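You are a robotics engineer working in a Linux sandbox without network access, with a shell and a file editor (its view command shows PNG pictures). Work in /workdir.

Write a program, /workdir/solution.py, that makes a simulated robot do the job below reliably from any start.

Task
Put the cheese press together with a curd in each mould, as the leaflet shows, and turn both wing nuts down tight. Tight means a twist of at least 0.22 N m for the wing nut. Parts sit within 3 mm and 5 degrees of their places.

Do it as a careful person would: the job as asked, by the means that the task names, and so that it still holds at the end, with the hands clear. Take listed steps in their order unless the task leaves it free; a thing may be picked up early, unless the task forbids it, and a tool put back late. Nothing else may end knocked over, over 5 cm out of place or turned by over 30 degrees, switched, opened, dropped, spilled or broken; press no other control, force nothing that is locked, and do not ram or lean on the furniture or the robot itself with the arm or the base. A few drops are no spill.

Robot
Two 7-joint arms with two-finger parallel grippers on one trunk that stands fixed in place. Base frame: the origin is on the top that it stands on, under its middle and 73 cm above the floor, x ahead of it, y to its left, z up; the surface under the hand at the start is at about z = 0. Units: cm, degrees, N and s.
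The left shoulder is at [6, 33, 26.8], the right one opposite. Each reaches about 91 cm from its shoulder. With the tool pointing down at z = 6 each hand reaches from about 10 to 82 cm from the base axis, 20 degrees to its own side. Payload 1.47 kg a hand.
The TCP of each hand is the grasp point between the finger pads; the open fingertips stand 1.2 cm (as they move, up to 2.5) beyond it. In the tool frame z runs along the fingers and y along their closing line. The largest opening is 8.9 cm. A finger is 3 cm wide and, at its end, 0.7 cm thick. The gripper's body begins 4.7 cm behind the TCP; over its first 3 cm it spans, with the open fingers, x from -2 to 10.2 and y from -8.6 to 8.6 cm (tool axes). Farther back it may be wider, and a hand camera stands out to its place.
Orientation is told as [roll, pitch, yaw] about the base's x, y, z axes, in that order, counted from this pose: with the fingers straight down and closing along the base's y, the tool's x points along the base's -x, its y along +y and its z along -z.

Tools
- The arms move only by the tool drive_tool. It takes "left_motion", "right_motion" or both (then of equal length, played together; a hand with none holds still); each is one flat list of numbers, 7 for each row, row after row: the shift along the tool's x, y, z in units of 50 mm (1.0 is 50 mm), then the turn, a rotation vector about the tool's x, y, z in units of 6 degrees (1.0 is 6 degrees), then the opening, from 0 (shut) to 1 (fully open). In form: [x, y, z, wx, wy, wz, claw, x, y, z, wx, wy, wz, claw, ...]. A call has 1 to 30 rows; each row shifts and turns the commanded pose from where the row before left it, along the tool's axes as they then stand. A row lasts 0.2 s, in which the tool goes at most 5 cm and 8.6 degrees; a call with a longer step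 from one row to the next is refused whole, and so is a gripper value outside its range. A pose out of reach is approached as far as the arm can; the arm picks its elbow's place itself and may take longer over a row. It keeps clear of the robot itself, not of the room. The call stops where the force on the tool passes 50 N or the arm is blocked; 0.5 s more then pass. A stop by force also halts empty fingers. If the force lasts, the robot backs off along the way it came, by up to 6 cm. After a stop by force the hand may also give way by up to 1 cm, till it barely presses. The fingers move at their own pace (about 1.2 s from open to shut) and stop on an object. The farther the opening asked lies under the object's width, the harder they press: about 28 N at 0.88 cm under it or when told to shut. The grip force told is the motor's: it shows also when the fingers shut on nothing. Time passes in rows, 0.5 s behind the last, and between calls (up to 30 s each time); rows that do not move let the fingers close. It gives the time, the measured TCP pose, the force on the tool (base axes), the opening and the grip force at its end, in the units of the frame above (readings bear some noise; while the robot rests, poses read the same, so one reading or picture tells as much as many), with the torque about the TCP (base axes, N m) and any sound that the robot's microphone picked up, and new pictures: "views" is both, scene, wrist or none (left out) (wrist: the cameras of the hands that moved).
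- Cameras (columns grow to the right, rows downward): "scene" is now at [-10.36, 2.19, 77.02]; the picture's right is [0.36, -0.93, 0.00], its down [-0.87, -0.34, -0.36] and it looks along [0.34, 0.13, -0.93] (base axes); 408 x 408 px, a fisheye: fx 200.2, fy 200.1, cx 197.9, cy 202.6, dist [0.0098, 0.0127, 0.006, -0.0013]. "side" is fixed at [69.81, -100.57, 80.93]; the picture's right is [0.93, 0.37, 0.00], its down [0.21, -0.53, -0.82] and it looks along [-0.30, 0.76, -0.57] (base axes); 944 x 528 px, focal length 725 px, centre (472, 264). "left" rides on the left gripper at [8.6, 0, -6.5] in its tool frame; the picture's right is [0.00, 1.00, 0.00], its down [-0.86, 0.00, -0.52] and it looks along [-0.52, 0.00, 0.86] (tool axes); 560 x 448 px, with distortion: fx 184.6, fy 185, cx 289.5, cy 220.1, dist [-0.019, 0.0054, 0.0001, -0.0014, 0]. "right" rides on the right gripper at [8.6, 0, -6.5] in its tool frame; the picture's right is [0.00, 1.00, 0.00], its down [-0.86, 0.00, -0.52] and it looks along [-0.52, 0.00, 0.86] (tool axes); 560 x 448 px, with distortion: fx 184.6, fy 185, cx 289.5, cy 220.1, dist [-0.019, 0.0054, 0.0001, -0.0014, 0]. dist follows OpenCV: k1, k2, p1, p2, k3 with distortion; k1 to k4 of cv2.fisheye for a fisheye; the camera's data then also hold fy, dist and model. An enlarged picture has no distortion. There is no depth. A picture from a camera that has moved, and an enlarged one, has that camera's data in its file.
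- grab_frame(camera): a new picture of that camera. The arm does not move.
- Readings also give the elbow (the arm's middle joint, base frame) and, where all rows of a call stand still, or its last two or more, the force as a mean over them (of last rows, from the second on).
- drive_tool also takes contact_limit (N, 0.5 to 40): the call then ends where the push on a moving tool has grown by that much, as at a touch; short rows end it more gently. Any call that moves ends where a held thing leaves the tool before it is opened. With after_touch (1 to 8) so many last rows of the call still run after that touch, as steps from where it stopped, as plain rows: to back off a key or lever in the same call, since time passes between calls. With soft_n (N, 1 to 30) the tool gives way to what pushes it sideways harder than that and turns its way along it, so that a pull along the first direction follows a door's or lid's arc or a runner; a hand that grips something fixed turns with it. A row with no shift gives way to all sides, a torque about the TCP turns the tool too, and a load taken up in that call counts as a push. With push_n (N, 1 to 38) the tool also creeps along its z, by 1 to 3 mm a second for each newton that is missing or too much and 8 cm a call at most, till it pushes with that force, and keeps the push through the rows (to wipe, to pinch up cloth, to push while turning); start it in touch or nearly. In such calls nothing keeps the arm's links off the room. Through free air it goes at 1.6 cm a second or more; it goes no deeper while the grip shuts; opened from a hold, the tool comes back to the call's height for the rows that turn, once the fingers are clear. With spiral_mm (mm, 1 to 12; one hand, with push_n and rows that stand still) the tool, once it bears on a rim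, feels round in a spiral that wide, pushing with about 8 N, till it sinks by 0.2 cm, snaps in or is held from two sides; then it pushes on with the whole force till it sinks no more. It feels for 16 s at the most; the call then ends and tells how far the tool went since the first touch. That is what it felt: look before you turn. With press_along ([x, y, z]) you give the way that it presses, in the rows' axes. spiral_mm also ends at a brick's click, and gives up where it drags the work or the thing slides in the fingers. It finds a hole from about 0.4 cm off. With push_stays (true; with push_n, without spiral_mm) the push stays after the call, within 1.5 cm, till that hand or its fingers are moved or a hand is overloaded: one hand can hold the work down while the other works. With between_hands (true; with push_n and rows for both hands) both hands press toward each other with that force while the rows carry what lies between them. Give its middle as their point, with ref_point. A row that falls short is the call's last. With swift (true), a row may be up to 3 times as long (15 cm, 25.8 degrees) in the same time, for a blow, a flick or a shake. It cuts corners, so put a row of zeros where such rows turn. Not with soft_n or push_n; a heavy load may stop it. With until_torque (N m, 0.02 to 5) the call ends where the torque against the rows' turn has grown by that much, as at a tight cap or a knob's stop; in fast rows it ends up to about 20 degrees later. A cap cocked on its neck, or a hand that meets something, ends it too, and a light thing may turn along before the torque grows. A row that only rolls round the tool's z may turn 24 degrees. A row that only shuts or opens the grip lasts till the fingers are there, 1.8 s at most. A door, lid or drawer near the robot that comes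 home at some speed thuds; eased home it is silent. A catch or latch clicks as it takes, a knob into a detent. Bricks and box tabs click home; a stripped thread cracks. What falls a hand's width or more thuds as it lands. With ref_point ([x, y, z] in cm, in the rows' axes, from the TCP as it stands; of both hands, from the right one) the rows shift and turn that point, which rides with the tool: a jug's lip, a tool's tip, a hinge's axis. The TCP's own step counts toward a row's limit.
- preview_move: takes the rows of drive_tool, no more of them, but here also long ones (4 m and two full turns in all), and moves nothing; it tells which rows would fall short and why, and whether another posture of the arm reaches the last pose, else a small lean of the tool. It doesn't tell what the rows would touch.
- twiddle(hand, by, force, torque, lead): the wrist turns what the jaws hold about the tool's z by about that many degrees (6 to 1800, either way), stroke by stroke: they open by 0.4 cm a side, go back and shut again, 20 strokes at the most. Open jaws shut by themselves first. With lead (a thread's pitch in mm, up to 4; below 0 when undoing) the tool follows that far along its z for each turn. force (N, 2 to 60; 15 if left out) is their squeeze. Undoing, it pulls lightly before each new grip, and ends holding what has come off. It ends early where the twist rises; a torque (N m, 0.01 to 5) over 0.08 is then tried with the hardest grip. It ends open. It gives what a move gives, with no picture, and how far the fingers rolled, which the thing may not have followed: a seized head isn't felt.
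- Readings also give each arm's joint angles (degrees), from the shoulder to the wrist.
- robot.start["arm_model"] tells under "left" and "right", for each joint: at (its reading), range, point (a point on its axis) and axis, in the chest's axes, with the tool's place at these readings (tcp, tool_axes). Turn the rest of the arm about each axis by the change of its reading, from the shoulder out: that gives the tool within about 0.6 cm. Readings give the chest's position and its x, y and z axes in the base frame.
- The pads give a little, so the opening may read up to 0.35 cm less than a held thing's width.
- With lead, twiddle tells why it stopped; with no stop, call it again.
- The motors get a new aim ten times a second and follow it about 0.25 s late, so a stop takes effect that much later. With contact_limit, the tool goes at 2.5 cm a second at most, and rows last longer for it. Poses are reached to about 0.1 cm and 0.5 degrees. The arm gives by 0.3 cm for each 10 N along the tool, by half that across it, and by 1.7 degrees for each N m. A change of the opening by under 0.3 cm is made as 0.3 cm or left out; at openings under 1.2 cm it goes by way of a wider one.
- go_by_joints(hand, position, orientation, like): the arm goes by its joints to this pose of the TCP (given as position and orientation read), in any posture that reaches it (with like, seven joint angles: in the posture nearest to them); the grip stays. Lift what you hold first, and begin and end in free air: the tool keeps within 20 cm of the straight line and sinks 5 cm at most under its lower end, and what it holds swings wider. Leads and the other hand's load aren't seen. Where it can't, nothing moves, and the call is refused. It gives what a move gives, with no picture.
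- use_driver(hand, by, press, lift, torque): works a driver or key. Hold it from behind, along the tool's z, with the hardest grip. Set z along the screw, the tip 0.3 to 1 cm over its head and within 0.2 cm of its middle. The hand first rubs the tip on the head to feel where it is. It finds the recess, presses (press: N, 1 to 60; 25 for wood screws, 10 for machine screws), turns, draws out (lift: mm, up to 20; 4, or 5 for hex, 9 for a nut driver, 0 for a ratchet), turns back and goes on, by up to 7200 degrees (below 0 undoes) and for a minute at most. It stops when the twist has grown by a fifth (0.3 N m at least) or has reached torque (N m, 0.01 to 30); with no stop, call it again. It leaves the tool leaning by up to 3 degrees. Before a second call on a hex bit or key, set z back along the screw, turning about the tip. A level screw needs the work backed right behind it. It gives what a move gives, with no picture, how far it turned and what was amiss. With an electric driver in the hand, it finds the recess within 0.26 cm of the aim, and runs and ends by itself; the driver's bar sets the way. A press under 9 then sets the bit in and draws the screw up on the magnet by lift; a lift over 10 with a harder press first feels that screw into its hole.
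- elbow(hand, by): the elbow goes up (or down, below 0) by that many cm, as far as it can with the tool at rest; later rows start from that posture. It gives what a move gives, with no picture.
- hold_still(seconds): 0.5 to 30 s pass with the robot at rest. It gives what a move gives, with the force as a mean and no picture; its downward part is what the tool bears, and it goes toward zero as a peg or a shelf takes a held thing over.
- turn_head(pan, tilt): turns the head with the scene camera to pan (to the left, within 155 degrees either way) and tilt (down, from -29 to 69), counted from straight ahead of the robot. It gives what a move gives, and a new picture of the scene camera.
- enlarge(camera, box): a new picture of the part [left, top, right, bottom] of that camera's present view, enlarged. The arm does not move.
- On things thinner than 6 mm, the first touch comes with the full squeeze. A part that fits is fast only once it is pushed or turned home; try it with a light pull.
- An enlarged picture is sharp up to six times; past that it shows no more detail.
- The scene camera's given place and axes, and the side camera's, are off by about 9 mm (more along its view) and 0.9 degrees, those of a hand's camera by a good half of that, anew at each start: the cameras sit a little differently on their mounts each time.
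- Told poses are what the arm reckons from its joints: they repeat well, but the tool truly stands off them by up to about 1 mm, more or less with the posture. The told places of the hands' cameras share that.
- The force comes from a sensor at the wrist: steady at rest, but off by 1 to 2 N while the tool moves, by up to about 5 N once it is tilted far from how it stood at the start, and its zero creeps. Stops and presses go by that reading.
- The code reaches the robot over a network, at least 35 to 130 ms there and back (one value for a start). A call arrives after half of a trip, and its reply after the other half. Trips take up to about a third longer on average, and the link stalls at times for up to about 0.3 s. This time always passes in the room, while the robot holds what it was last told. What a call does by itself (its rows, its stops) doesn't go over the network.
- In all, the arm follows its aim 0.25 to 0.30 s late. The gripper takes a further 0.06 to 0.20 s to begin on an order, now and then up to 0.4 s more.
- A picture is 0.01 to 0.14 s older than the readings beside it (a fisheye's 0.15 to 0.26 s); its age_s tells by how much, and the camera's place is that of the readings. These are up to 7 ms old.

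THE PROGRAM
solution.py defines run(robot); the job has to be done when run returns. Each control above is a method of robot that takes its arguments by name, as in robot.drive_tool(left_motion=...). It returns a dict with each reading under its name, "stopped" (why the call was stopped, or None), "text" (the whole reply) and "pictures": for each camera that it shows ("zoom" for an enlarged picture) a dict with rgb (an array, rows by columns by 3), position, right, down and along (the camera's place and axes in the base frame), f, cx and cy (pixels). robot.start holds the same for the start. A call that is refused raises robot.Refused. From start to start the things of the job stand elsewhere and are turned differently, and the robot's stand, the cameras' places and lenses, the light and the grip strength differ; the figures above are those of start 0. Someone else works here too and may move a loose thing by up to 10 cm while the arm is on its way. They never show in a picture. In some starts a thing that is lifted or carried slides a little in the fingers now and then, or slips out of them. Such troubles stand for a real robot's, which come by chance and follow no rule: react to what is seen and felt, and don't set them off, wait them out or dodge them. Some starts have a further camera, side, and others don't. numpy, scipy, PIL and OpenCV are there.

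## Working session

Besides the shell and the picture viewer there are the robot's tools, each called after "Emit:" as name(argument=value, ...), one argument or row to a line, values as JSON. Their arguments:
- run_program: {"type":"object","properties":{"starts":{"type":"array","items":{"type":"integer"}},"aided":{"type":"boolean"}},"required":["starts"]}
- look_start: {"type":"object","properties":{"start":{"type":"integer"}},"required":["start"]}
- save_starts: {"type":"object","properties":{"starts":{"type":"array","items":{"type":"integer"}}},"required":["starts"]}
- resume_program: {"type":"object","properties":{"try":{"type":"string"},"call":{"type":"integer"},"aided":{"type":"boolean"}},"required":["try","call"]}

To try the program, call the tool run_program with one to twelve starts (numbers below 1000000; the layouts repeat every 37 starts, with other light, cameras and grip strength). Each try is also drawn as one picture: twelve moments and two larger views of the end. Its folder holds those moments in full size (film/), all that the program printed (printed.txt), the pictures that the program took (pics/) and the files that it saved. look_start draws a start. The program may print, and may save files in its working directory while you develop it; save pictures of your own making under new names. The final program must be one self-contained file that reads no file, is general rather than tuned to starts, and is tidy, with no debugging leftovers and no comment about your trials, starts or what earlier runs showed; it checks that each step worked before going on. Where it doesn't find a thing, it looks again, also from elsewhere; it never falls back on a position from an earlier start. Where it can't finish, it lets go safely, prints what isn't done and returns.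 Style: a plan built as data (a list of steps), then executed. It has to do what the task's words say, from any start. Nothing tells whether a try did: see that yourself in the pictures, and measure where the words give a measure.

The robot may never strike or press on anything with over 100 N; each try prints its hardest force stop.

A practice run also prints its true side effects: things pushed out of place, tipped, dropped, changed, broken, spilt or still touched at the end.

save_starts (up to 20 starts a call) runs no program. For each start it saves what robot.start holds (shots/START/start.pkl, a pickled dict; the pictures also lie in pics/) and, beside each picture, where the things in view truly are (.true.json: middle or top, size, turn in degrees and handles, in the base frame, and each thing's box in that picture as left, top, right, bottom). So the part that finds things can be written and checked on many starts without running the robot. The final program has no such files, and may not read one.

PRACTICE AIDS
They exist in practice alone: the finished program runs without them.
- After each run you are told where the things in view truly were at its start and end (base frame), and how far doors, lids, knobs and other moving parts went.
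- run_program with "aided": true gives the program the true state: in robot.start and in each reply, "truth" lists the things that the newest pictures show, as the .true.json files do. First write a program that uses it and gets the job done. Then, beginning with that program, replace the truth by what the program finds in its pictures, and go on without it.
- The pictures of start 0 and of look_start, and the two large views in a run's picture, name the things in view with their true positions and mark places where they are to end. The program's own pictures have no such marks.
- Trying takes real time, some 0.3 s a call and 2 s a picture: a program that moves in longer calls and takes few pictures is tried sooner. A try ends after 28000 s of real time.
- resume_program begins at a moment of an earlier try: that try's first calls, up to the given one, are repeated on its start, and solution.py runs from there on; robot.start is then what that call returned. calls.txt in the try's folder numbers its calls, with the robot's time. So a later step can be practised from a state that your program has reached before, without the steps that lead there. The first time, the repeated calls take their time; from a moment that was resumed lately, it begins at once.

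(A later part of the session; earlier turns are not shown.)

```bash
cd /workdir; cat src/g_work.py src/h_plan.py; cat dev/hooks.py dev/r1.py dev/build.sh dev/plan_test.py
```

```text
# ---------------------------------------------------------------- the work

@dataclass(frozen=True)
class Place:
    """Put a part on another one. x and z are its seat in that one's frame; it first meets something entry above."""
    name: str
    kind: Kind
    onto: str
    x: float
    z: float
    entry: float


class Worker:
    def __init__(self, robot):
        self.link = Link(robot)
        self.arms = [Arm(self.link, name) for name in ("left", "right")]
        self.bench = None
        self.built = {}
        self.held = None

    # ------------------------------------------------------------ getting about

    def travel(self, arm, end):
        """Goes up, across at the lowest height that clears everything, and down."""
        other = self.arms[arm is self.arms[0]]
        if arm.aim is not end and not np.allclose(end, arm.rest):
            self.park(other)
        _, points, room = hand_model(round(arm.claw, 1))
        obstacles = [Thing(IDLE_HAND, pose(other.aim[:3, 3])), *self.bench.besides()]
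        if self.held:
            shape = self.held.thing.kind.shape
            load = carry(self.held.hold, np.r_[shape.corners, shape.points])
            points, room = np.r_[points, load], np.r_[room, np.full(len(load), 0.3)]
            obstacles.remove(self.held.thing)
        far = np.linalg.norm(end[:2, 3] - arm.aim[:2, 3]) > 12
        for height in np.arange(min(arm.aim[2, 3], end[2, 3]), 48, 2.0):
            up, over = (raised(frame, max(0, height - frame[2, 3])) for frame in (arm.aim, end))
            swept = np.array([carry(frame, points) for frame in [up, *arm.between(up, over, 3, 10)]])
            if (not far or swept[..., 2].min() > 9) and self.bench.gap(swept, room, obstacles) > 1.5:
                if not arm.reaches(up, over, end):
                    break
                arm.move(up, over, end)
                return
        raise Trouble(f"the {arm.name} hand has no free way")

    def park(self, arm):
        if np.linalg.norm(arm.aim[:3, 3] - arm.rest[:3, 3]) > 3:
            arm.claw = FULL_OPENING
            try:
                self.travel(arm, arm.rest)
            except Trouble:
                arm.untangle()
            if abs(arm.read("joint angles")[2]) > 35:
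                arm.untangle()

    def nearest_arm(self, place):
        return min(self.arms, key=lambda arm: np.linalg.norm(place - arm.shoulder))

    # ------------------------------------------------------------ looking

    def look_round(self, arm, target, twists, distance=42):
        """Pictures of a place from several sides."""
        views, arm.claw = [], FULL_OPENING
        for number, twist in enumerate(twists):
            bearing = heading(target - arm.shoulder) + 180 + twist * arm.side
            for down in (52, 62, 72, 85)[2 * (number % 2):]:
                station = arm.viewpoint(target, bearing, down, distance)
                try:
                    if arm.may_reach(station):
                        self.travel(arm, station)
                        views.append(arm.picture(carry(station @ CAMERA, [(-0.76, -1, 1), (0.76, 0.18, 1)])))
                        break
                except Trouble:
                    continue
        return views

    def find_the_mat(self):
        for arm in self.arms:
            arm.move(raised(arm.aim, max(0, 34 - arm.aim[2, 3])))
        for arm in self.arms:
            arm.untangle()
        views = []
        for arm, x, y in [(arm, x, y) for x, y in ((35, 15), (25, 45), (45, 0)) for arm in self.arms]:
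            station = arm.viewpoint(np.array([x, y * arm.side, 0]), 180, 85, 55, above=20)
            if arm.reaches(station):
                arm.move(station)
                views.append(arm.picture(carry(station @ CAMERA, [(-1.5, -1.2, 1), (1.5, 0.2, 1)])))
                mat = find_mat(views)
                if mat is not None and arm is self.arms[0]:
                    return mat
                arm.move(arm.rest)
                if mat is not None:
                    return mat
        raise Trouble("the mat is not to be seen")

    def survey(self):
        """Looks over the whole table: each arm at its own end of the mat and at the middle."""
        views = []
        for arm in self.arms:
            middle = self.bench.mat.pose[:3, 3] + [-2, 0, 2]
            end = middle + self.bench.mat.pose[:3, 0] * 29 * arm.side
            views += self.look_round(arm, end, (-140, -70, 0, 70, 140)) + self.look_round(arm, middle, (140, 50, -50, -140))
        return views

    def get_bearings(self):
        """Finds the mat, the base and the parts, and learns how the cameras sit."""
        self.bench = bench = Bench(self.find_the_mat())
        bench.things = [Thing(Kind("unknown", Shape([slab(50, 25, 20)])), bench.mat.pose)]
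        views = self.survey()
        bench.things = []
        own = {arm: [view for view in views if view.side == arm.side] for arm in self.arms}
        for arm in self.arms:
            arm.correction = calibrate(own[arm])
            for view in own[arm]:
                view.correct(arm.correction)
        self.update(views, bench.mat.pose[:3, 3], (22, 22), (BASE,))
        if not bench.things:
            raise Trouble("the base is not to be seen")
        base = bench.things[0]
        # Seen from above, a camera's height on its mount stays in doubt. The base, flat on the mat, settles it.
        for arm in self.arms:
            seen = fit_edges(BASE.shape, base.pose, own[arm], play=(1, 1, 1, 0.05, 0.05, 2)).pose
            note("level", arm.name, seen[:3, 3], arm.correction[:3, 3])  # dev
            arm.correction = inverse(CAMERA) @ pose(Z * np.clip(seen[2, 3] - MAT_TOP, -0.6, 0.6)) @ CAMERA @ arm.correction
            for view in own[arm]:
                view.correct(arm.correction)
        base.pose = fit_edges(BASE.shape, pose((*base.pose[:2, 3], MAT_TOP), turn(Z * heading(base.pose[:3, 0]))), views,
                              play=(1, 1, 0.001, 0.001, 0.001, 2)).pose
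        base.placed, self.built["base"] = True, base
        bench.mat.pose[:] = fit_edges(MAT.shape, bench.mat.pose, views, as_obstacles([base]),
                                      play=(2, 2, 0.001, 0.001, 0.001, 2), reach=2).pose
        self.update(views, bench.mat.pose[:3, 3] - 4 * X, (30, 57))

    def update(self, views, middle, half, kinds=PARTS, top=10):
        """Checks the loose things in a region against new pictures, and searches it for the missing ones."""
        bench = self.bench
        for thing in [thing for thing in bench.things if not thing.placed]:
            if (np.abs(thing.middle - middle)[:2] < half).all() and len(best_views(views, thing.middle)) > 1:
                fit, trust = examine(thing.kind, thing.pose, views, bench.besides(thing), reach=0.4)
                if trust > 0.5:
                    thing.pose = tidy(thing.kind, fit.pose, bench.mat)
                elif fit.count > 30:
                    bench.things.remove(thing)
        missing = {kind: kind.count - sum(thing.kind is kind for thing in bench.things) for kind in kinds}
        missing = {kind: count for kind, count in missing.items() if count > 0}
        if missing and views:
            hull = Hull(views, [*(middle[:2] - half), 0.2], [*(middle[:2] + half), top],
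                        {kind.colour for kind in missing}, bench.besides())
            for kind, count in missing.items():
                bench.things += detect(kind, count, hull, views, bench.mat, bench.besides())
        note("things", [(t.kind.name, t.middle.round(1).tolist(), round(lean(t.pose))) for t in bench.things if not t.placed])  # dev

    def search(self, place, kind):
        """Looks round a place for a thing that is not where it was, and failing that everywhere."""
        def complete():
            return sum(thing.kind is kind for thing in self.bench.things) == kind.count

        target = np.array([*place[:2], 3])
        self.update(self.look_round(self.nearest_arm(target), target, (-130, -45, 45, 130)), target, (24, 24), top=24)
        if not complete():
            self.update(self.survey(), self.bench.mat.pose[:3, 3] - 4 * X, (38, 64), top=14)

    def close_look(self, arm, *things, margin=1.5):
        """A picture of some (shape, pose) pairs."""
        corners = np.vstack([carry(frame, shape.corners) for shape, frame in things])
        return arm.picture(np.vstack([corners + margin * axis for axis in (X, Y, -X, -Y)]))

    def refit(self, thing, view, play, ignore=(), reach=0.6):
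        fit, trust = examine(thing.kind, thing.pose, [view], self.bench.besides(thing, *ignore), play=play, reach=reach)
        note("refit", thing.kind.name, differences(np.array([thing.pose, fit.pose]))[0], fit.support, trust, fit.count)  # dev
        return fit.pose if trust > 0.45 else None

    # ------------------------------------------------------------ taking and putting

    def choose(self, things, goal, rise, most_drop):
        """The best grasp for any of these things that an arm can carry through, or None."""
        streams = [grasps(self.bench, self.arms, thing, goal, rise, most_drop) for thing in things]
        for grasp in itertools.islice(heapq.merge(*streams, key=lambda grasp: grasp.cost), 14):
            take = grasp.thing.pose @ grasp.taken @ inverse(grasp.hold)
            put = goal @ grasp.put @ inverse(grasp.hold)
            self.park(self.arms[grasp.arm is self.arms[0]])
            if grasp.arm.reaches(backed(take, STANDOFF), take, raised(take, 12), raised(put, rise), put):
                note("grasp", grasp.arm.name, grasp.thing.kind.name, grasp.cost, grasp.arm.coordinates(take), grasp.arm.coordinates(put), grasp.hold[:3, 3], grasp.opening, grasp.drop)  # dev
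                return grasp
        return None

    def take(self, grasp):
        arm, thing, width = grasp.arm, grasp.thing, grasp.pinch.width
        planned = thing.pose @ grasp.taken @ inverse(grasp.hold)
        arm.claw = FULL_OPENING
        self.travel(arm, backed(planned, STANDOFF))
        sway = 0.01 if lean(thing.pose) < 0.01 else 2
        seen = self.refit(thing, self.close_look(arm, (thing.kind.shape, thing.pose)), (0.5, 0.5, 0.05, sway, sway, 3))
        if seen is None:
            self.bench.things.remove(thing)
            raise Lost(f"the {thing.kind.name} is no longer where it was", thing)
        thing.pose = tidy(thing.kind, seen, self.bench.mat)
        tool = thing.pose @ grasp.taken @ inverse(grasp.hold)
        if np.linalg.norm(tool[:3, 3] - planned[:3, 3]) > 0.7:
            raise Trouble(f"the {thing.kind.name} has shifted")
        arm.claw = grasp.opening
        arm.move(backed(tool, STANDOFF - 2), backed(tool, 6), step=0.8)
        touched = arm.move(tool, step=0.5, contact_limit=7)
        if touched and np.linalg.norm(arm.aim[:3, 3] - tool[:3, 3]) > 0.35:
            arm.move(backed(arm.aim, STANDOFF), step=2)
            raise Lost(f"the fingers met something beside the {thing.kind.name}", thing)
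        arm.grip(width - 1.0)
        note("gripped", touched, arm.read("opening"), arm.read("finger_force"), arm.read("force"), arm.read("moment"))  # dev
        if not -0.6 < arm.read("opening") - width < 0.5:
            arm.grip(grasp.opening)
            arm.move(backed(arm.aim, STANDOFF), step=2)
            raise Lost(f"the fingers missed the {thing.kind.name}", thing)
        self.held = grasp
        arm.move(raised(arm.aim, 1.5), step=0.6)
        arm.move(raised(arm.aim, 4), step=2)
        self.check_hold(self.close_look(arm, (thing.kind.shape, arm.pose @ grasp.hold)))

    def check_hold(self, view):
        """Measures how the part sits between the fingers now."""
        grasp = self.held
        kind, tool = grasp.thing.kind, view.tool
        pinch = pose(tool[:3, :3].T @ (carry(tool @ grasp.hold, grasp.pinch.middle) - tool[:3, 3]))
        best, best_trust = None, 0.45
        for slide, angle in ((0, 0), (0.6, 0), (0, 10), (0, -10), (1.2, 0), (0.6, 20), (0.6, -20)):
            guess = tool @ pose(Z * slide) @ pinch @ spin(Y * angle) @ inverse(pinch) @ grasp.hold
            fit, trust = examine(kind, guess, [view], [], play=(0.3, 0.1, 0.15, 1, 3, 1), axes=tool[:3, :3], reach=0.4)
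            if trust > best_trust:
                best, best_trust = fit.pose, trust + 0.05
            note("hold", slide, angle, differences(np.array([inverse(tool @ grasp.hold) @ tool, inverse(fit.pose) @ tool]))[0], fit.support, trust, fit.count)  # dev
            if best_trust > 0.7:
                break
        if best is None:
            raise Trouble(f"the {kind.name} is not as it should be between the fingers")
        grasp.hold = inverse(tool) @ best

    def let_go(self, arm):
        """Opens the fingers and rises clear of the part."""
        grasp, self.held = self.held, None
        arm.grip(grasp.pinch.width + 2 * RELEASE_SLACK)
        arm.move(raised(arm.aim, 3), step=1)
        arm.move(raised(arm.aim, 6), step=3)

    def lower(self, arm, end, entry, firm):
        """Goes straight down to a pose, slowly where the part enters and where it lands. Returns what is left."""
        height = arm.aim[2, 3] - end[2, 3]
        frames = [arm.aim]
        while height > -0.3 * firm + 1e-6:
            gentle = -0.5 < height - entry < 0.8 or height < 0.8
            height = max(height - (0.18 if gentle else 0.5), -0.3 * firm)
            frames.append(raised(end, height))
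        touched = arm.follow(frames, contact_limit=6)
        left = arm.pose[2, 3] - end[2, 3]
        note("lower", touched, left, arm.read("force"), arm.read("moment"))  # dev
        return left

    def feel_in(self, arm):
        """Feels round in a spiral until the part sinks into its place."""
        self.link.call("drive_tool", **arm.rows([arm.aim] * 3, arm.claw), push_n=6, spiral_mm=4,
                       press_along=(-arm.aim[2, :3]).tolist())
        note("spiral", arm.pose[:3, 3] - arm.aim[:3, 3], self.link.reply["text"][-400:], self.link.reply["stopped"])  # dev
        arm.aim = arm.pose

    def seat(self, step):
        return self.built[step.onto].pose @ pose((step.x, 0, step.z))

    def line_up(self, step):
        """Brings the held part just over its place, measuring both in one picture. Returns the tool's pose there."""
        grasp, parent = self.held, self.built[step.onto]
        arm, shape = grasp.arm, step.kind.shape

        def tool():
            return self.seat(step) @ grasp.put @ inverse(grasp.hold)

        self.travel(arm, raised(tool(), step.entry + 2))
        for _ in range(3):
            mouth = raised(self.seat(step), step.entry - 2)
            view = self.close_look(arm, (shape, arm.pose @ grasp.hold), (shape, mouth), margin=2.5)
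            self.check_hold(view)
            grasp.thing.pose = view.tool @ grasp.hold
            seen = self.refit(parent, view, (0.4, 0.4, 0.04, 0.01, 0.01, 0.3), reach=0.4)
            if seen is None:
                raise Trouble(f"the place for {step.name} is not as it should be")
            parent.pose = pose((*seen[:2, 3], parent.pose[2, 3]), turn(Z * heading(seen[:3, 0])))
            miss = differences(np.array([raised(tool(), view.tool[2, 3] - tool()[2, 3]), view.tool]))[0]
            arm.move(raised(tool(), step.entry + 1), step=0.5)
            if np.linalg.norm(miss[:3]) < 0.25 and np.linalg.norm(miss[3:]) < 2:
                break
        return tool()

    def insert(self, step):
        grasp = self.held
        arm = grasp.arm
        for _ in range(3):
            end = raised(self.line_up(step), grasp.drop)
            entry = step.entry - grasp.drop
            left = self.lower(arm, end, entry, grasp.drop == 0)
            for _ in range(2):
                if left > 0.3:
                    self.feel_in(arm)
                    left = self.lower(arm, pose((*arm.aim[:2, 3], end[2, 3]), arm.aim[:3, :3]), entry, grasp.drop == 0)
            if left <= 0.3:
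                return
            arm.move(raised(arm.aim, entry + 2 - left), step=1.5)
        raise Trouble(f"{step.name} does not go into its place")

    def stand_up(self, things, goal):
        """Puts one of these things upright on a free spot of the mat, to be taken anew from there."""
        for thing in things:
            for spot in self.bench.free_spots(thing, (2 * goal[:3, 3] + thing.middle) / 3):
                grasp = self.choose([thing], spot, 8, 0.6)
                if grasp:
                    self.take(grasp)
                    self.put_down(spot @ grasp.put, grasp.drop)
                    return
        raise Trouble(f"no hand can take a {things[0].kind.name}")

    def put_down(self, spot, drop):
        grasp = self.held
        arm, thing = grasp.arm, grasp.thing
        self.travel(arm, raised(spot @ inverse(grasp.hold), 3))
        self.check_hold(self.close_look(arm, (thing.kind.shape, arm.pose @ grasp.hold)))
        end = raised(spot @ inverse(grasp.hold), drop)
        arm.move(raised(end, 1.5), step=1)
        self.lower(arm, end, 0, drop == 0)
        thing.pose = spot
        self.let_go(arm)

    def place(self, step):
        for _ in range(3):
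            things = self.bench.loose(step.kind)
            if not things:
                raise Lost(f"no {step.kind.name} is to be seen", Thing(step.kind, self.seat(step)))
            grasp = self.choose(things, self.seat(step), step.entry + 2, step.kind.drop)
            if grasp:
                break
            self.stand_up(things, self.seat(step))
        else:
            raise Trouble(f"no grasp brings a {step.kind.name} to its place")
        arm, thing = grasp.arm, grasp.thing
        self.take(grasp)
        self.insert(step)
        seat = thing.pose = self.seat(step) @ grasp.put
        self.let_go(arm)
        seen = self.refit(thing, self.close_look(arm, (step.kind.shape, seat)), (0.3, 0.3, 0.2, 2, 2, 2), reach=0.4)
        if seen is None:
            self.bench.things.remove(thing)
            raise Lost(f"{step.name} is not to be seen in its place", thing)
        thing.pose = seen
        miss = differences(np.array([seat, seen]))[0]
        if np.abs(miss[:3]).max() > 0.35 or lean(seen) > 5:
            raise Trouble(f"{step.name} does not sit in its place")
        thing.pose = pose((*seen[:2, 3], seat[2, 3]), turn(Z * heading(seen[:3, 0])))
        thing.placed, self.built[step.name] = True, thing


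# ---------------------------------------------------------------- the plan

STEMS_TOP = RECESS_FLOOR + 0.3 + 0.3 + 4.2 + 7.2
NUT_SEAT = STEMS_TOP + 1.8 + 0.5


def on_rods(name, kind, x, z):
    return Place(name, kind, "base", x, z, ROD_TOP - z)


PLAN = [Place("the pan", PAN, "base", 0, RECESS_FLOOR, BASE_TOP - RECESS_FLOOR),
        Place("the mould holder", HOLDER, "the pan", 0, 0.3, 1.7),
        *(Place(f"mould {n}", MOULD, "the mould holder", x, 0, 1.0) for n, x in enumerate(MOULDS, 1)),
        *(Place(f"curd {n}", CURD, f"mould {n}", 0, 0.3, 6.2) for n in (1, 2, 3)),
        *(Place(f"plunger {n}", PLUNGER, f"mould {n}", 0, 4.5, 2.0) for n in (1, 2, 3)),
        *(on_rods(f"spacer {n}", SPACER, x, BASE_TOP) for n, x in enumerate(RODS, 1)),
        on_rods("the guide bar", GUIDE_BAR, 0, BASE_TOP + 8),
        on_rods("the press bar", PRESS_BAR, 0, STEMS_TOP),
        *(on_rods(f"washer {n}", WASHER, x, STEMS_TOP + 1.8) for n, x in enumerate(RODS, 1))]


# ---- dev hooks
import pickle, time, traceback, os
np.set_printoptions(precision=2,suppress=True,linewidth=250)
_F=None;_T0=time.time();_W=None;_N=[0]
def note(*a):
    global _F
    if _F is None:_F=open('out.txt','w')
    c=_W.link.reply['clock'] if _W else 0
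    print(f'{c:6.1f} #{_N[0]}',*[f'{x:.2f}' if isinstance(x,(float,np.floating)) else x for x in a],file=_F,flush=True)
def DEBUG(kind,rated,g): note('  detect',kind.name,' '.join(f'({t:.2f} m{m:.2f} n{f.count} {f.pose[:3,3].round().astype(int)} {lean(f.pose):.0f})' for (f,t),(_,m) in list(zip(rated,g))[:4]))
class Counted:
    def __init__(s,r): s._r=r;s.start=r.start;s.Refused=r.Refused
    def __getattr__(s,k):
        f=getattr(s._r,k)
        def g(**kw):
            _N[0]+=1;r=f(**kw)
            if k=='preview_move' and 'fall short' in r['text']: note('  preview',r['text'][:150].replace('\n',' '))
            elif k not in('preview_move','enlarge') and r.get('stopped'): note('  stop',r['stopped'][:160])
            return r
        return g
KINDS={k.name:k for k in(BASE,*PARTS)}
def dump(w,tag):
    b=w.bench
    pickle.dump(dict(call=_N[0],mat=b.mat.pose,things=[(t.kind.name,t.pose,t.placed) for t in b.things],built={k:b.things.index(t) for k,t in w.built.items()},
        arms=[dict(correction=a.correction,bias=a.bias,aim=a.aim,claw=a.claw,lens=a.lens) for a in w.arms]),open(f'state_{tag}.pkl','wb'))
    note('=====',tag)
def restore(robot,path):
    d=pickle.load(open(path,'rb'));robot.start=dict(robot.start);robot.start['pictures']={n:a['lens'] for n,a in zip(('left','right'),d['arms'])}
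    w=Worker(robot);w.bench=Bench(d['mat']);w.bench.things=[Thing(KINDS[n],p,pl) for n,p,pl in d['things']];w.built={k:w.bench.things[i] for k,i in d['built'].items()}
    for a,x in zip(w.arms,d['arms']): a.__dict__.update(x)
    _N[0]=d['call'];return w
def run(robot):
    global _W
    _W=w=Worker(Counted(robot))
    try:
        w.get_bearings();dump(w,'00')
        for i,s in enumerate(PLAN,1):
            w.place(s);dump(w,f'{i:02d}')
    except Exception: note(traceback.format_exc())
    note('real',time.time()-_T0)
cd /workdir; cat src/[a-h]_*.py dev/hooks.py "$@" > solution.py; python3 -m pyflakes solution.py 2>/dev/null | head
import sys;sys.path.insert(0,'/workdir/dev')
exec(compile(open('/workdir/solution.py').read(),'solution.py','exec'))
from truth import truth
import pickle
KIND={'pan':PAN,'holder':HOLDER,'mould':MOULD,'round':CURD,'plunger':PLUNGER,'spacer':SPACER,'washer':WASHER}
def kind_of(n): return GUIDE_BAR if 'guide' in n else PRESS_BAR if 'press' in n else KIND[n.split()[-1]]
class R: pass
for s in map(int,sys.argv[1:]):
    r=R();r.start=pickle.load(open(f'/workdir/shots/{s}/start.pkl','rb'));w=Worker(r);T=truth(s)
    c=[t for t in T if 'washer' in t['name']][0]['centre'];off=np.array([c[0]-48,c[1]-43,0])
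    b=w.bench=Bench(pose(off+[36,4,0],turn(Z*90)));base=Thing(BASE,pose(off+[35.5,4,1],turn(Z*90)),True);b.things=[base];w.built['base']=base
    for t in T:
        k=kind_of(t['name']);b.things.append(Thing(k,pose([*t['centre'][:2],t['foot_top_z'][0] if t['tilt']<2 else 1],turn(Z*t['yaw']))))
    b.things.append(Thing(WASHER,pose(off+[48,37.5,1.8])))
    for st in PLAN:
        t0=time.time();goal=w.seat(st)
        g=next(heapq.merge(*[grasps(b,w.arms,t,goal,st.entry+2,st.kind.drop) for t in b.loose(st.kind)],key=lambda g:g.cost),None)
        if g: print(s,st.name,g.arm.name,round(g.cost,1),g.arm.coordinates(g.thing.pose@g.taken@inverse(g.hold)).round(),g.arm.coordinates(goal@g.put@inverse(g.hold)).round(),g.opening,round(g.drop,2),round(time.time()-t0,1));t=g.thing
        else: print(s,st.name,'NONE',round(time.time()-t0,1));t=b.loose(st.kind)[0]
        t.pose=goal;t.placed=True;w.built[st.name]=t
```

```bash
cd /workdir; cat src/c_fit.py src/d_find.py
```

```text
# ---------------------------------------------------------------- pictures

class View:
    """An undistorted picture, its camera, and the things known to stand in the way."""

    def __init__(self, picture, correction, side):
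        left, _, right = np.linalg.svd(np.array([picture[k] for k in ("right", "down", "along")]).T)
        self.told = pose(picture["position"], left @ right)
        self.rgb, self.side = picture["rgb"], side
        self.focal, self.centre = picture["f"], np.array([picture["cx"], picture["cy"]]) - 0.5
        self.tone = cv2.GaussianBlur(np.sqrt(self.rgb.astype(np.float32) + 8), (0, 0), 0.7)
        self.tool, self.hand, self.shares = self.told @ inverse(CAMERA), [], None
        self.correct(correction)

    def correct(self, correction):
        self.frame = self.told @ correction
        self.eye = self.frame[:3, 3]

    def project(self, points):
        local = (points - self.eye) @ self.frame[:3, :3]
        depth = np.maximum(local[..., 2], 1e-3)
        return local[..., :2] / depth[..., None] * self.focal + self.centre, depth

    def inside(self, pixels, margin=2):
        return ((pixels >= margin) & (pixels <= np.array(self.rgb.shape[1::-1]) - 1 - margin)).all(-1)

    def open_to(self, points, obstacles):
        """Which points are in the picture and hidden by none of the (shape, pose, growth) obstacles."""
        free = self.inside(self.project(points)[0])
        for shape, frame, grow in [*self.hand, *obstacles]:
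            to_middle = carry(frame, shape.middle) - self.eye
            rays = unit(points - self.eye)
            near = free & (np.linalg.norm(np.cross(rays, to_middle), axis=1) < shape.reach + 0.5)
            if near.any():
                back = inverse(frame)
                free[near] = ~shape.hides(carry(back, points[near]), carry(back, self.eye), grow)
        return free

    def edges_across(self, pixels, normals, reach):
        """The three strongest edges within reach pixels of each point: offsets and strengths."""
        step = max(0.7, reach / 14)
        offsets = np.arange(-np.ceil(reach / step) - 2, np.ceil(reach / step) + 3) * step
        line = pixels[:, None] + offsets[:, None] * normals[:, None]
        along = (normals[:, ::-1] * [1, -1])[:, None] * max(1.2, step)
        profile = sum(cv2.remap(self.tone, (line + k * along).astype(np.float32), None, cv2.INTER_LINEAR,
                                borderMode=cv2.BORDER_REPLICATE) for k in (-1, 0, 1)) / 3
        slope = np.linalg.norm(profile[:, 2:] - profile[:, :-2], axis=2)
        before, peak, after = slope[:, :-2], slope[:, 1:-1], slope[:, 2:]
        strength = np.where((peak > before) & (peak >= after), peak, 0)
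        place = offsets[2:-2] + step * (after - before) / np.maximum(2 * (2 * peak - before - after), 1e-6)
        best = np.argsort(-strength, axis=1)[:, :3]
        return np.take_along_axis(place, best, 1), np.take_along_axis(strength, best, 1)


def match_edges(shape, frame, views, obstacles, reach):
    """For each visible edge point: it, the direction across its edge, the size of a pixel there, and
    the distances to the picture's edges nearby with their strengths."""
    found = []
    for view in views:
        points = carry(frame, shape.outline(carry(inverse(frame), view.eye)))
        seen = view.open_to(points, [(shape, frame, -0.03), *obstacles])
        if seen.sum() < 4:
            continue
        points, tangents = points[seen], shape.tangents[seen] @ frame[:3, :3].T
        pixels, depth = view.project(points)
        normals = unit(view.project(points + 0.01 * tangents)[0] - pixels)[:, ::-1] * [1, -1]
        size = depth / view.focal
        across = np.c_[normals, -((pixels - view.centre) * normals).sum(1) / view.focal] @ view.frame[:3, :3].T
        offsets, strengths = view.edges_across(pixels, normals, max(2.5, reach / np.median(size)))
        found.append((points, across, size, offsets * size[:, None], strengths))
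    return [np.concatenate(column) for column in zip(*found)]


@dataclass
class Fit:
    pose: np.ndarray
    support: float
    count: int


def fit_edges(shape, frame, views, obstacles=(), play=(2, 2, 2, 20, 20, 20), axes=np.eye(3), reach=0.6):
    """Moves a shape until its edges lie on those of the pictures.

    play is how far it is expected to shift (cm) and turn (degrees) along and about axes.
    support is the share of its visible edges that were found.
    """
    start, basis = frame, np.kron(np.eye(2), axes)
    stiffness = basis @ np.diag(1 / np.r_[play[:3], np.radians(play[3:])] ** 2) @ basis.T
    support, count = 0.0, 0
    for width in [w for w in (2, 1.2, 0.8, 0.6, 0.4, 0.3) if w <= reach] + [0.2, 0.12]:
        matches = match_edges(shape, frame, views, obstacles, width)
        if not matches:
            return Fit(start, 0.0, 0)
        points, across, size, offsets, strengths = matches
        middle = carry(frame, shape.middle)
        slopes = np.c_[across, np.cross(points - middle, across)]
        gone = np.r_[middle - carry(start, shape.middle), np.radians(turn_vector(frame[:3, :3] @ start[:3, :3].T))]
        trust = strengths ** 2 / (strengths ** 2 + 0.35 ** 2)
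        step = np.zeros(6)
        for spread in np.linspace(0.6, 0.3, 6) * width:
            misses = offsets - (slopes @ step)[:, None]
            weights = trust * np.sqrt(strengths) * np.exp(-0.5 * (misses / np.hypot(spread, 0.5 * size)[:, None]) ** 2)
            weights = weights / (weights.sum(1, keepdims=True) + 0.3) / (0.06 ** 2 + (1.5 * size[:, None]) ** 2)
            step = np.linalg.solve(slopes.T * weights.sum(1) @ slopes + stiffness,
                                   slopes.T @ (weights * offsets).sum(1) - stiffness @ gone)
        frame = pose(middle + step[:3], turn(np.degrees(step[3:]))) @ pose(-middle) @ frame
        close = np.abs(offsets - (slopes @ step)[:, None]) < np.hypot(0.05, 0.8 * size)[:, None]
        support, count = float((trust * close).max(1).mean()), len(points)
    return Fit(frame, support, count)


def calibrate(views):
    """How a hand's camera truly sits on its mount, from the features that its pictures share."""
    sift, matcher = cv2.SIFT_create(900, contrastThreshold=0.008, enable_precise_upscale=True), cv2.BFMatcher()
    features = []
    for view in views:
        keys, descriptors = sift.detectAndCompute(cv2.cvtColor(view.rgb, cv2.COLOR_RGB2GRAY), None)
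        rays = np.c_[(np.array([key.pt for key in keys]) - view.centre) / view.focal, np.ones(len(keys))]
        above_hand = rays[:, 1] < 0.16
        features.append((unit(rays[above_hand]), descriptors[above_hand]))
    pairs = [(i, j, features[i][0][best.queryIdx], features[j][0][best.trainIdx])
             for i, j in itertools.combinations(range(len(views)), 2)
             for best, second in matcher.knnMatch(features[i][1], features[j][1], k=2)
             if best.distance < 0.75 * second.distance]
    if len(pairs) < 40:
        return np.eye(4)
    first, second, first_rays, second_rays = map(np.array, zip(*pairs))
    told = np.array([view.told for view in views])

    def misses(values, kept, spread):
        frames = told @ pose(values[:3], turn(values[3:]))
        baseline = frames[second, :3, 3] - frames[first, :3, 3]
        ray_a = np.einsum("nij,nj->ni", frames[first, :3, :3], first_rays)
        ray_b = np.einsum("nij,nj->ni", frames[second, :3, :3], second_rays)
        plane_a, plane_b = np.cross(baseline, ray_a), np.cross(baseline, ray_b)
        pixels = (plane_a * ray_b).sum(1) / np.sqrt((plane_a ** 2 + plane_b ** 2).sum(1)) * views[0].focal
        return np.r_[pixels[kept] / spread, values / 0.6]

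    values, everything = np.zeros(6), np.ones(len(pairs), bool)
    for limit in (10, 4, 2, 1.2):
        kept = np.abs(misses(values, everything, 1)[:-6]) < limit
        values = least_squares(misses, values, args=(kept, limit / 4), loss="cauchy").x
    return pose(values[:3], turn(values[3:]))


# ---------------------------------------------------------------- finding things

# Colours as seen beside the mat's green: log red/green, log blue/green and log brightness, with their spreads.
COLOURS = {"green": ((0, 0, 0), (0.08, 0.06, 0.4)),
           "table": ((0.57, -0.15, 0.28), (0.05, 0.07, 0.25)),
           "brown": ((0.63, -0.15, 0.08), (0.05, 0.07, 0.25)),
           "dark": ((0.58, -0.06, -0.3), (0.08, 0.07, 0.3)),
           "pale": ((0.47, -0.13, 0.55), (0.05, 0.06, 0.35)),
           "cream": ((0.36, 0.04, 0.75), (0.05, 0.05, 0.35)),
           "grey": ((0.33, 0.14, 0.6), (0.05, 0.05, 0.5)),
           "blue": ((0.1, 0.35, 0), (0.14, 0.11, 0.6)),
           "red": ((1.15, 0.03, -0.4), (0.27, 0.15, 0.5)),
           "brass": ((0.58, -0.7, 0.1), (0.13, 0.27, 0.7))}


@dataclass(eq=False)
class Thing:
    kind: Kind
    pose: np.ndarray
    placed: bool = False

    @property
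    def middle(self):
        return carry(self.pose, self.kind.shape.middle)

    def distance(self, points):
        return self.kind.shape.distance(carry(inverse(self.pose), points))


def as_obstacles(things):
    return [(thing.kind.shape, thing.pose, 0.08) for thing in things]


def is_green(rgb):
    red, green, blue = np.moveaxis(rgb.astype(np.float32), -1, 0)
    return (green > 1.18 * red + 2) & (green > 1.02 * blue)


def colour_shares(view):
    """For each colour, how surely each pixel has it; and under "edge", how surely an edge runs there."""
    if view.shares is None:
        rgb = cv2.GaussianBlur(view.rgb, (0, 0), 0.8).astype(np.float32)
        green = is_green(rgb)
        mat = np.median(rgb[green], axis=0) if green.mean() > 0.01 else rgb.mean() * np.array([0.5, 0.72, 0.6])
        logs = np.log((rgb + 4) / (mat + 4))
        features = np.stack([logs[..., 0] - logs[..., 1], logs[..., 2] - logs[..., 1], logs[..., 1]], -1)
        odds = {name: (1 + (((features - np.float32(mean)) / np.float32(spread)) ** 2).sum(-1) / 4) ** -3.5
                for name, (mean, spread) in COLOURS.items()}
        best = np.max(list(odds.values()), axis=0) + 1e-3
        view.shares = {name: (odds[name] / best).astype(np.float16) for name in odds}
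        slope = sum(cv2.Sobel(view.tone, cv2.CV_32F, *way) ** 2 for way in ((1, 0), (0, 1))).sum(-1)
        view.shares["edge"] = cv2.GaussianBlur(slope / (slope + 25), (0, 0), 1.0).astype(np.float16)
    return view.shares


def find_mat(views):
    """The pose of the mat, roughly, or None if the pictures do not show all of it."""
    grid = np.stack(np.meshgrid(np.arange(0, 85, 0.5), np.arange(-100, 100, 0.5), MAT_TOP, indexing="ij"), -1)[:, :, 0]
    green = np.any([is_green(cv2.remap(cv2.GaussianBlur(view.rgb, (0, 0), 1), np.float32(view.project(grid)[0]),
                                       None, cv2.INTER_LINEAR)) for view in views], axis=0)
    green = ndimage.binary_opening(green)
    labels, count = ndimage.label(ndimage.binary_dilation(green, iterations=8))
    if count == 0:
        return None
    green &= labels == 1 + np.argmax(ndimage.sum(green, labels, range(1, count + 1)))
    middle, sides, angle = cv2.minAreaRect(np.float32(grid[green][:, :2]))
    if np.abs(np.sort(sides)[::-1] / 2 - MAT_HALF).max() > 3:
        return None
    return pose((*middle, 0), turn(Z * ((angle + 90 * (sides[1] > sides[0])) % 180)))


def floor_under(mat, points):
    return MAT_TOP * (np.abs(carry(inverse(mat.pose), points)[..., :2]) < MAT_HALF).all(-1)


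class Hull:
    """A box of space that tells, for each colour, how well all pictures agree on that colour at each place."""

    CELL = 0.4

    def __init__(self, views, low, high, colours, things=()):
        self.low = np.asarray(low, float)
        axes = [np.arange(a, b, self.CELL, dtype=np.float32) for a, b in zip(low, high)]
        self.places = np.stack(np.meshgrid(*axes, indexing="ij"), -1)
        flat = self.places.reshape(len(axes[0]), -1, 3)
        colours = {*colours, "edge"}
        sums = {colour: np.zeros(flat.shape[:2], np.float32) for colour in colours}
        counts = np.full(flat.shape[:2], 0.7, np.float32)
        for view in views:
            pixels = np.float32(view.project(flat)[0])
            clear = np.ones(view.rgb.shape[:2], np.float32)
            for shape, frame, _ in [*view.hand, *as_obstacles(things)]:
                for solid in shape.solids:
                    outline = np.clip(view.project(carry(frame, solid.corners))[0], -3000, 3000)
                    cv2.fillConvexPoly(clear, cv2.convexHull(np.int32(outline)), 0.15 * (frame is not view.tool))
            counts += cv2.remap(clear, pixels, None, cv2.INTER_NEAREST)
            for colour in colours:
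                evidence = clear * np.log1p(8 * np.float32(colour_shares(view)[colour])) / np.log(9)
                sums[colour] += cv2.remap(np.float32(evidence), pixels, None, cv2.INTER_LINEAR)
        self.volumes = {colour: np.pad((sums[colour] / counts).reshape(self.places.shape[:3])[1:-1, 1:-1, :-1] ** 2,
                                       ((1, 1), (1, 1), (0, 1))) for colour in colours}
        for thing in things:
            self.carve(thing)

    def cells(self, points):
        return tuple(np.clip(np.rint((points[..., k] - self.low[k]) / self.CELL).astype(int), 0, size - 1)
                     for k, size in enumerate(self.places.shape[:3]))

    def carve(self, thing, colours=None):
        """Forgets what a thing accounts for."""
        corners = carry(thing.pose, thing.kind.shape.corners)
        low, high = self.cells(corners.min(0) - 0.6), self.cells(corners.max(0) + 0.6)
        region = tuple(slice(a, b + 1) for a, b in zip(low, high))
        taken = thing.distance(self.places[region]) < 0.5
        for colour in self.volumes.keys() - {"edge"} if colours is None else colours:
            self.volumes[colour][region][taken] = 0

    def guesses(self, kind, mat, random):
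        """Poses in which a part would fill its colour well: bred from many ways for it to stand or lie."""
        volume, shape = self.volumes[kind.colour], kind.shape
        inner, outer, rim = (points - shape.middle for points in shape.probes)
        edges = self.volumes["edge"] * ndimage.maximum_filter(volume, 3)
        radii = np.sqrt((inner ** 2).sum(1).mean() - (inner ** 2).mean(0)) + 0.3

        def spread(points, places, axes):
            return places[:, None] + points @ axes.transpose(0, 2, 1)

        def settle(places, axes, share):
            low = spread(rim, places, axes)
            height = (low[..., 2] - floor_under(mat, low)).min(1)
            return places - np.outer(height * ((random.random(len(places)) < share) | (height < 0)), Z)

        def merit(places, axes):
            return (volume[self.cells(spread(inner, places, axes))].mean(1)
                    - 0.8 * volume[self.cells(spread(outer, places, axes))].mean(1)
                    + 2 * edges[self.cells(spread(rim, places, axes))].mean(1))

        count = 5000
        weights = np.maximum(volume - ndimage.uniform_filter(volume, (25, 25, 1)), 0) ** 3 * ndimage.maximum_filter(edges, 5)
        weights = weights.ravel().astype(float) + 1e-15
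        seeds = self.places.reshape(-1, 3)[random.choice(len(weights), count, p=weights / weights.sum())]
        axes = (turn(np.outer(random.uniform(0, 360, count), Z))
                @ turn(np.outer(random.choice([0, 0, 0, 0, 20, -20, 90, 90, 110, 180], count), X)))
        places = settle(seeds - np.einsum("nij,nj->ni", axes, random.choice(inner, count)), axes, 0.7)
        merits = merit(places, axes)
        for step in (1.5, 1.2, 1.0, 0.8, 0.6, 0.5, 0.4, 0.3, 0.25, 0.2):
            order = np.argsort(-merits)
            niches = np.c_[np.floor(places[order] / 4), np.rint(axes[order, :, 2])]
            best = order[np.sort(np.unique(niches, axis=0, return_index=True)[1])[:round(10 + 40 * step)]]
            parents = np.repeat(best, 30)
            sway = random.normal(0, step, (len(parents), 3)) * (random.random((len(parents), 3)) < 0.4)
            new_axes = axes[parents] @ turn(np.degrees(sway / radii))
            new_places = settle(places[parents] + random.normal(0, step, (len(parents), 3)) * [0.7, 0.7, 0.4], new_axes, 0.5)
            places, axes = np.r_[places[best], new_places], np.r_[axes[best], new_axes]
            merits = np.r_[merits[best], merit(new_places, new_axes)]
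        chosen = []
        for k in np.argsort(-merits)[:400]:
            if merits[k] > max(0.06, 0.6 * merits.max()) and all(
                    np.linalg.norm(places[k] - places[j]) > 2 or abs(axes[k, :, 2] @ axes[j, :, 2] - 1) > 0.15 for j in chosen):
                chosen.append(k)
        return [(pose(places[k], axes[k]) @ pose(-shape.middle), merits[k]) for k in chosen[:6]]


def colour_match(kind, frame, views, obstacles):
    """The share of a part's visible surface that has its colour, if it stands so."""
    points, shares = carry(frame, kind.shape.probes[0]), [np.zeros(1)]
    for view in views:
        columns, rows = np.rint(view.project(points[view.open_to(points, obstacles)])[0]).astype(int).T
        shares.append(np.sqrt(np.float32(colour_shares(view)[kind.colour][rows, columns])))
    return float(np.concatenate(shares).mean())


def tidy(kind, frame, mat):
    """A measured pose made exact: right way up if the part has no top, upright and resting if it nearly is."""
    middle = pose(kind.shape.middle)
    if kind.flips and lean(frame) > 90:
        frame = frame @ middle @ spin(X * 180) @ inverse(middle)
    if lean(frame) < 4 and abs(frame[2, 0]) * kind.shape.reach < 0.25:
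        frame = pose(carry(frame, kind.shape.middle), turn(swing(frame[:3, 2], Z)) @ frame[:3, :3]) @ inverse(middle)
    rim = carry(frame, np.r_[kind.shape.corners, kind.shape.probes[2]])
    height = (rim[:, 2] - floor_under(mat, rim)).min()
    return pose(-Z * height * (abs(height) < 0.35)) @ frame


def best_views(views, point):
    """The nearest pictures of a point, all by one hand: the two arms differ by a millimetre or two."""
    showing = sorted((view for view in views if view.inside(view.project(point)[0], 10)),
                     key=lambda view: np.linalg.norm(view.eye - point))
    by_hand = [[view for view in showing if view.side == side][:6] for side in (-1, 1)]
    return max(by_hand, key=lambda group: sum(1 / np.linalg.norm(view.eye - point) ** 2 for view in group))


def examine(kind, guess, views, others, **options):
    """Fits a part to the pictures near a guess. Returns the fit, and how well edges and colour bear it out."""
    views, obstacles = best_views(views, carry(guess, kind.shape.middle)), as_obstacles(others)
    fit = fit_edges(kind.shape, guess, views, obstacles, **options)
    return fit, fit.support * colour_match(kind, fit.pose, views, obstacles) * min(1, fit.count / 30)


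def detect(kind, count, hull, views, mat, known):
    """Up to count more things of a kind, besides the known ones."""
    random, found = np.random.default_rng(len(known)), []
    for _ in range(count + 3):
        guesses = hull.guesses(kind, mat, random)
        rated = [examine(kind, guess, views, known + found, reach=0.8) for guess, _ in guesses]
        DEBUG(kind, rated, guesses)  # dev
        before = len(found)
        for fit, trust in sorted(rated, key=lambda entry: (0.3 - entry[1]) * entry[0].count):
            thing = Thing(kind, tidy(kind, fit.pose, mat))
            body = carry(thing.pose, kind.shape.probes[0])
            if (len(found) < count and trust > 0.52
                    and all(np.mean(other.distance(body) < 0) < 0.1 for other in known + found)):
                found.append(thing)
                hull.carve(thing)
        if len(found) == count or not guesses:
            break
        if len(found) == before:
            hull.carve(Thing(kind, guesses[0][0]), [kind.colour])
    return found
```

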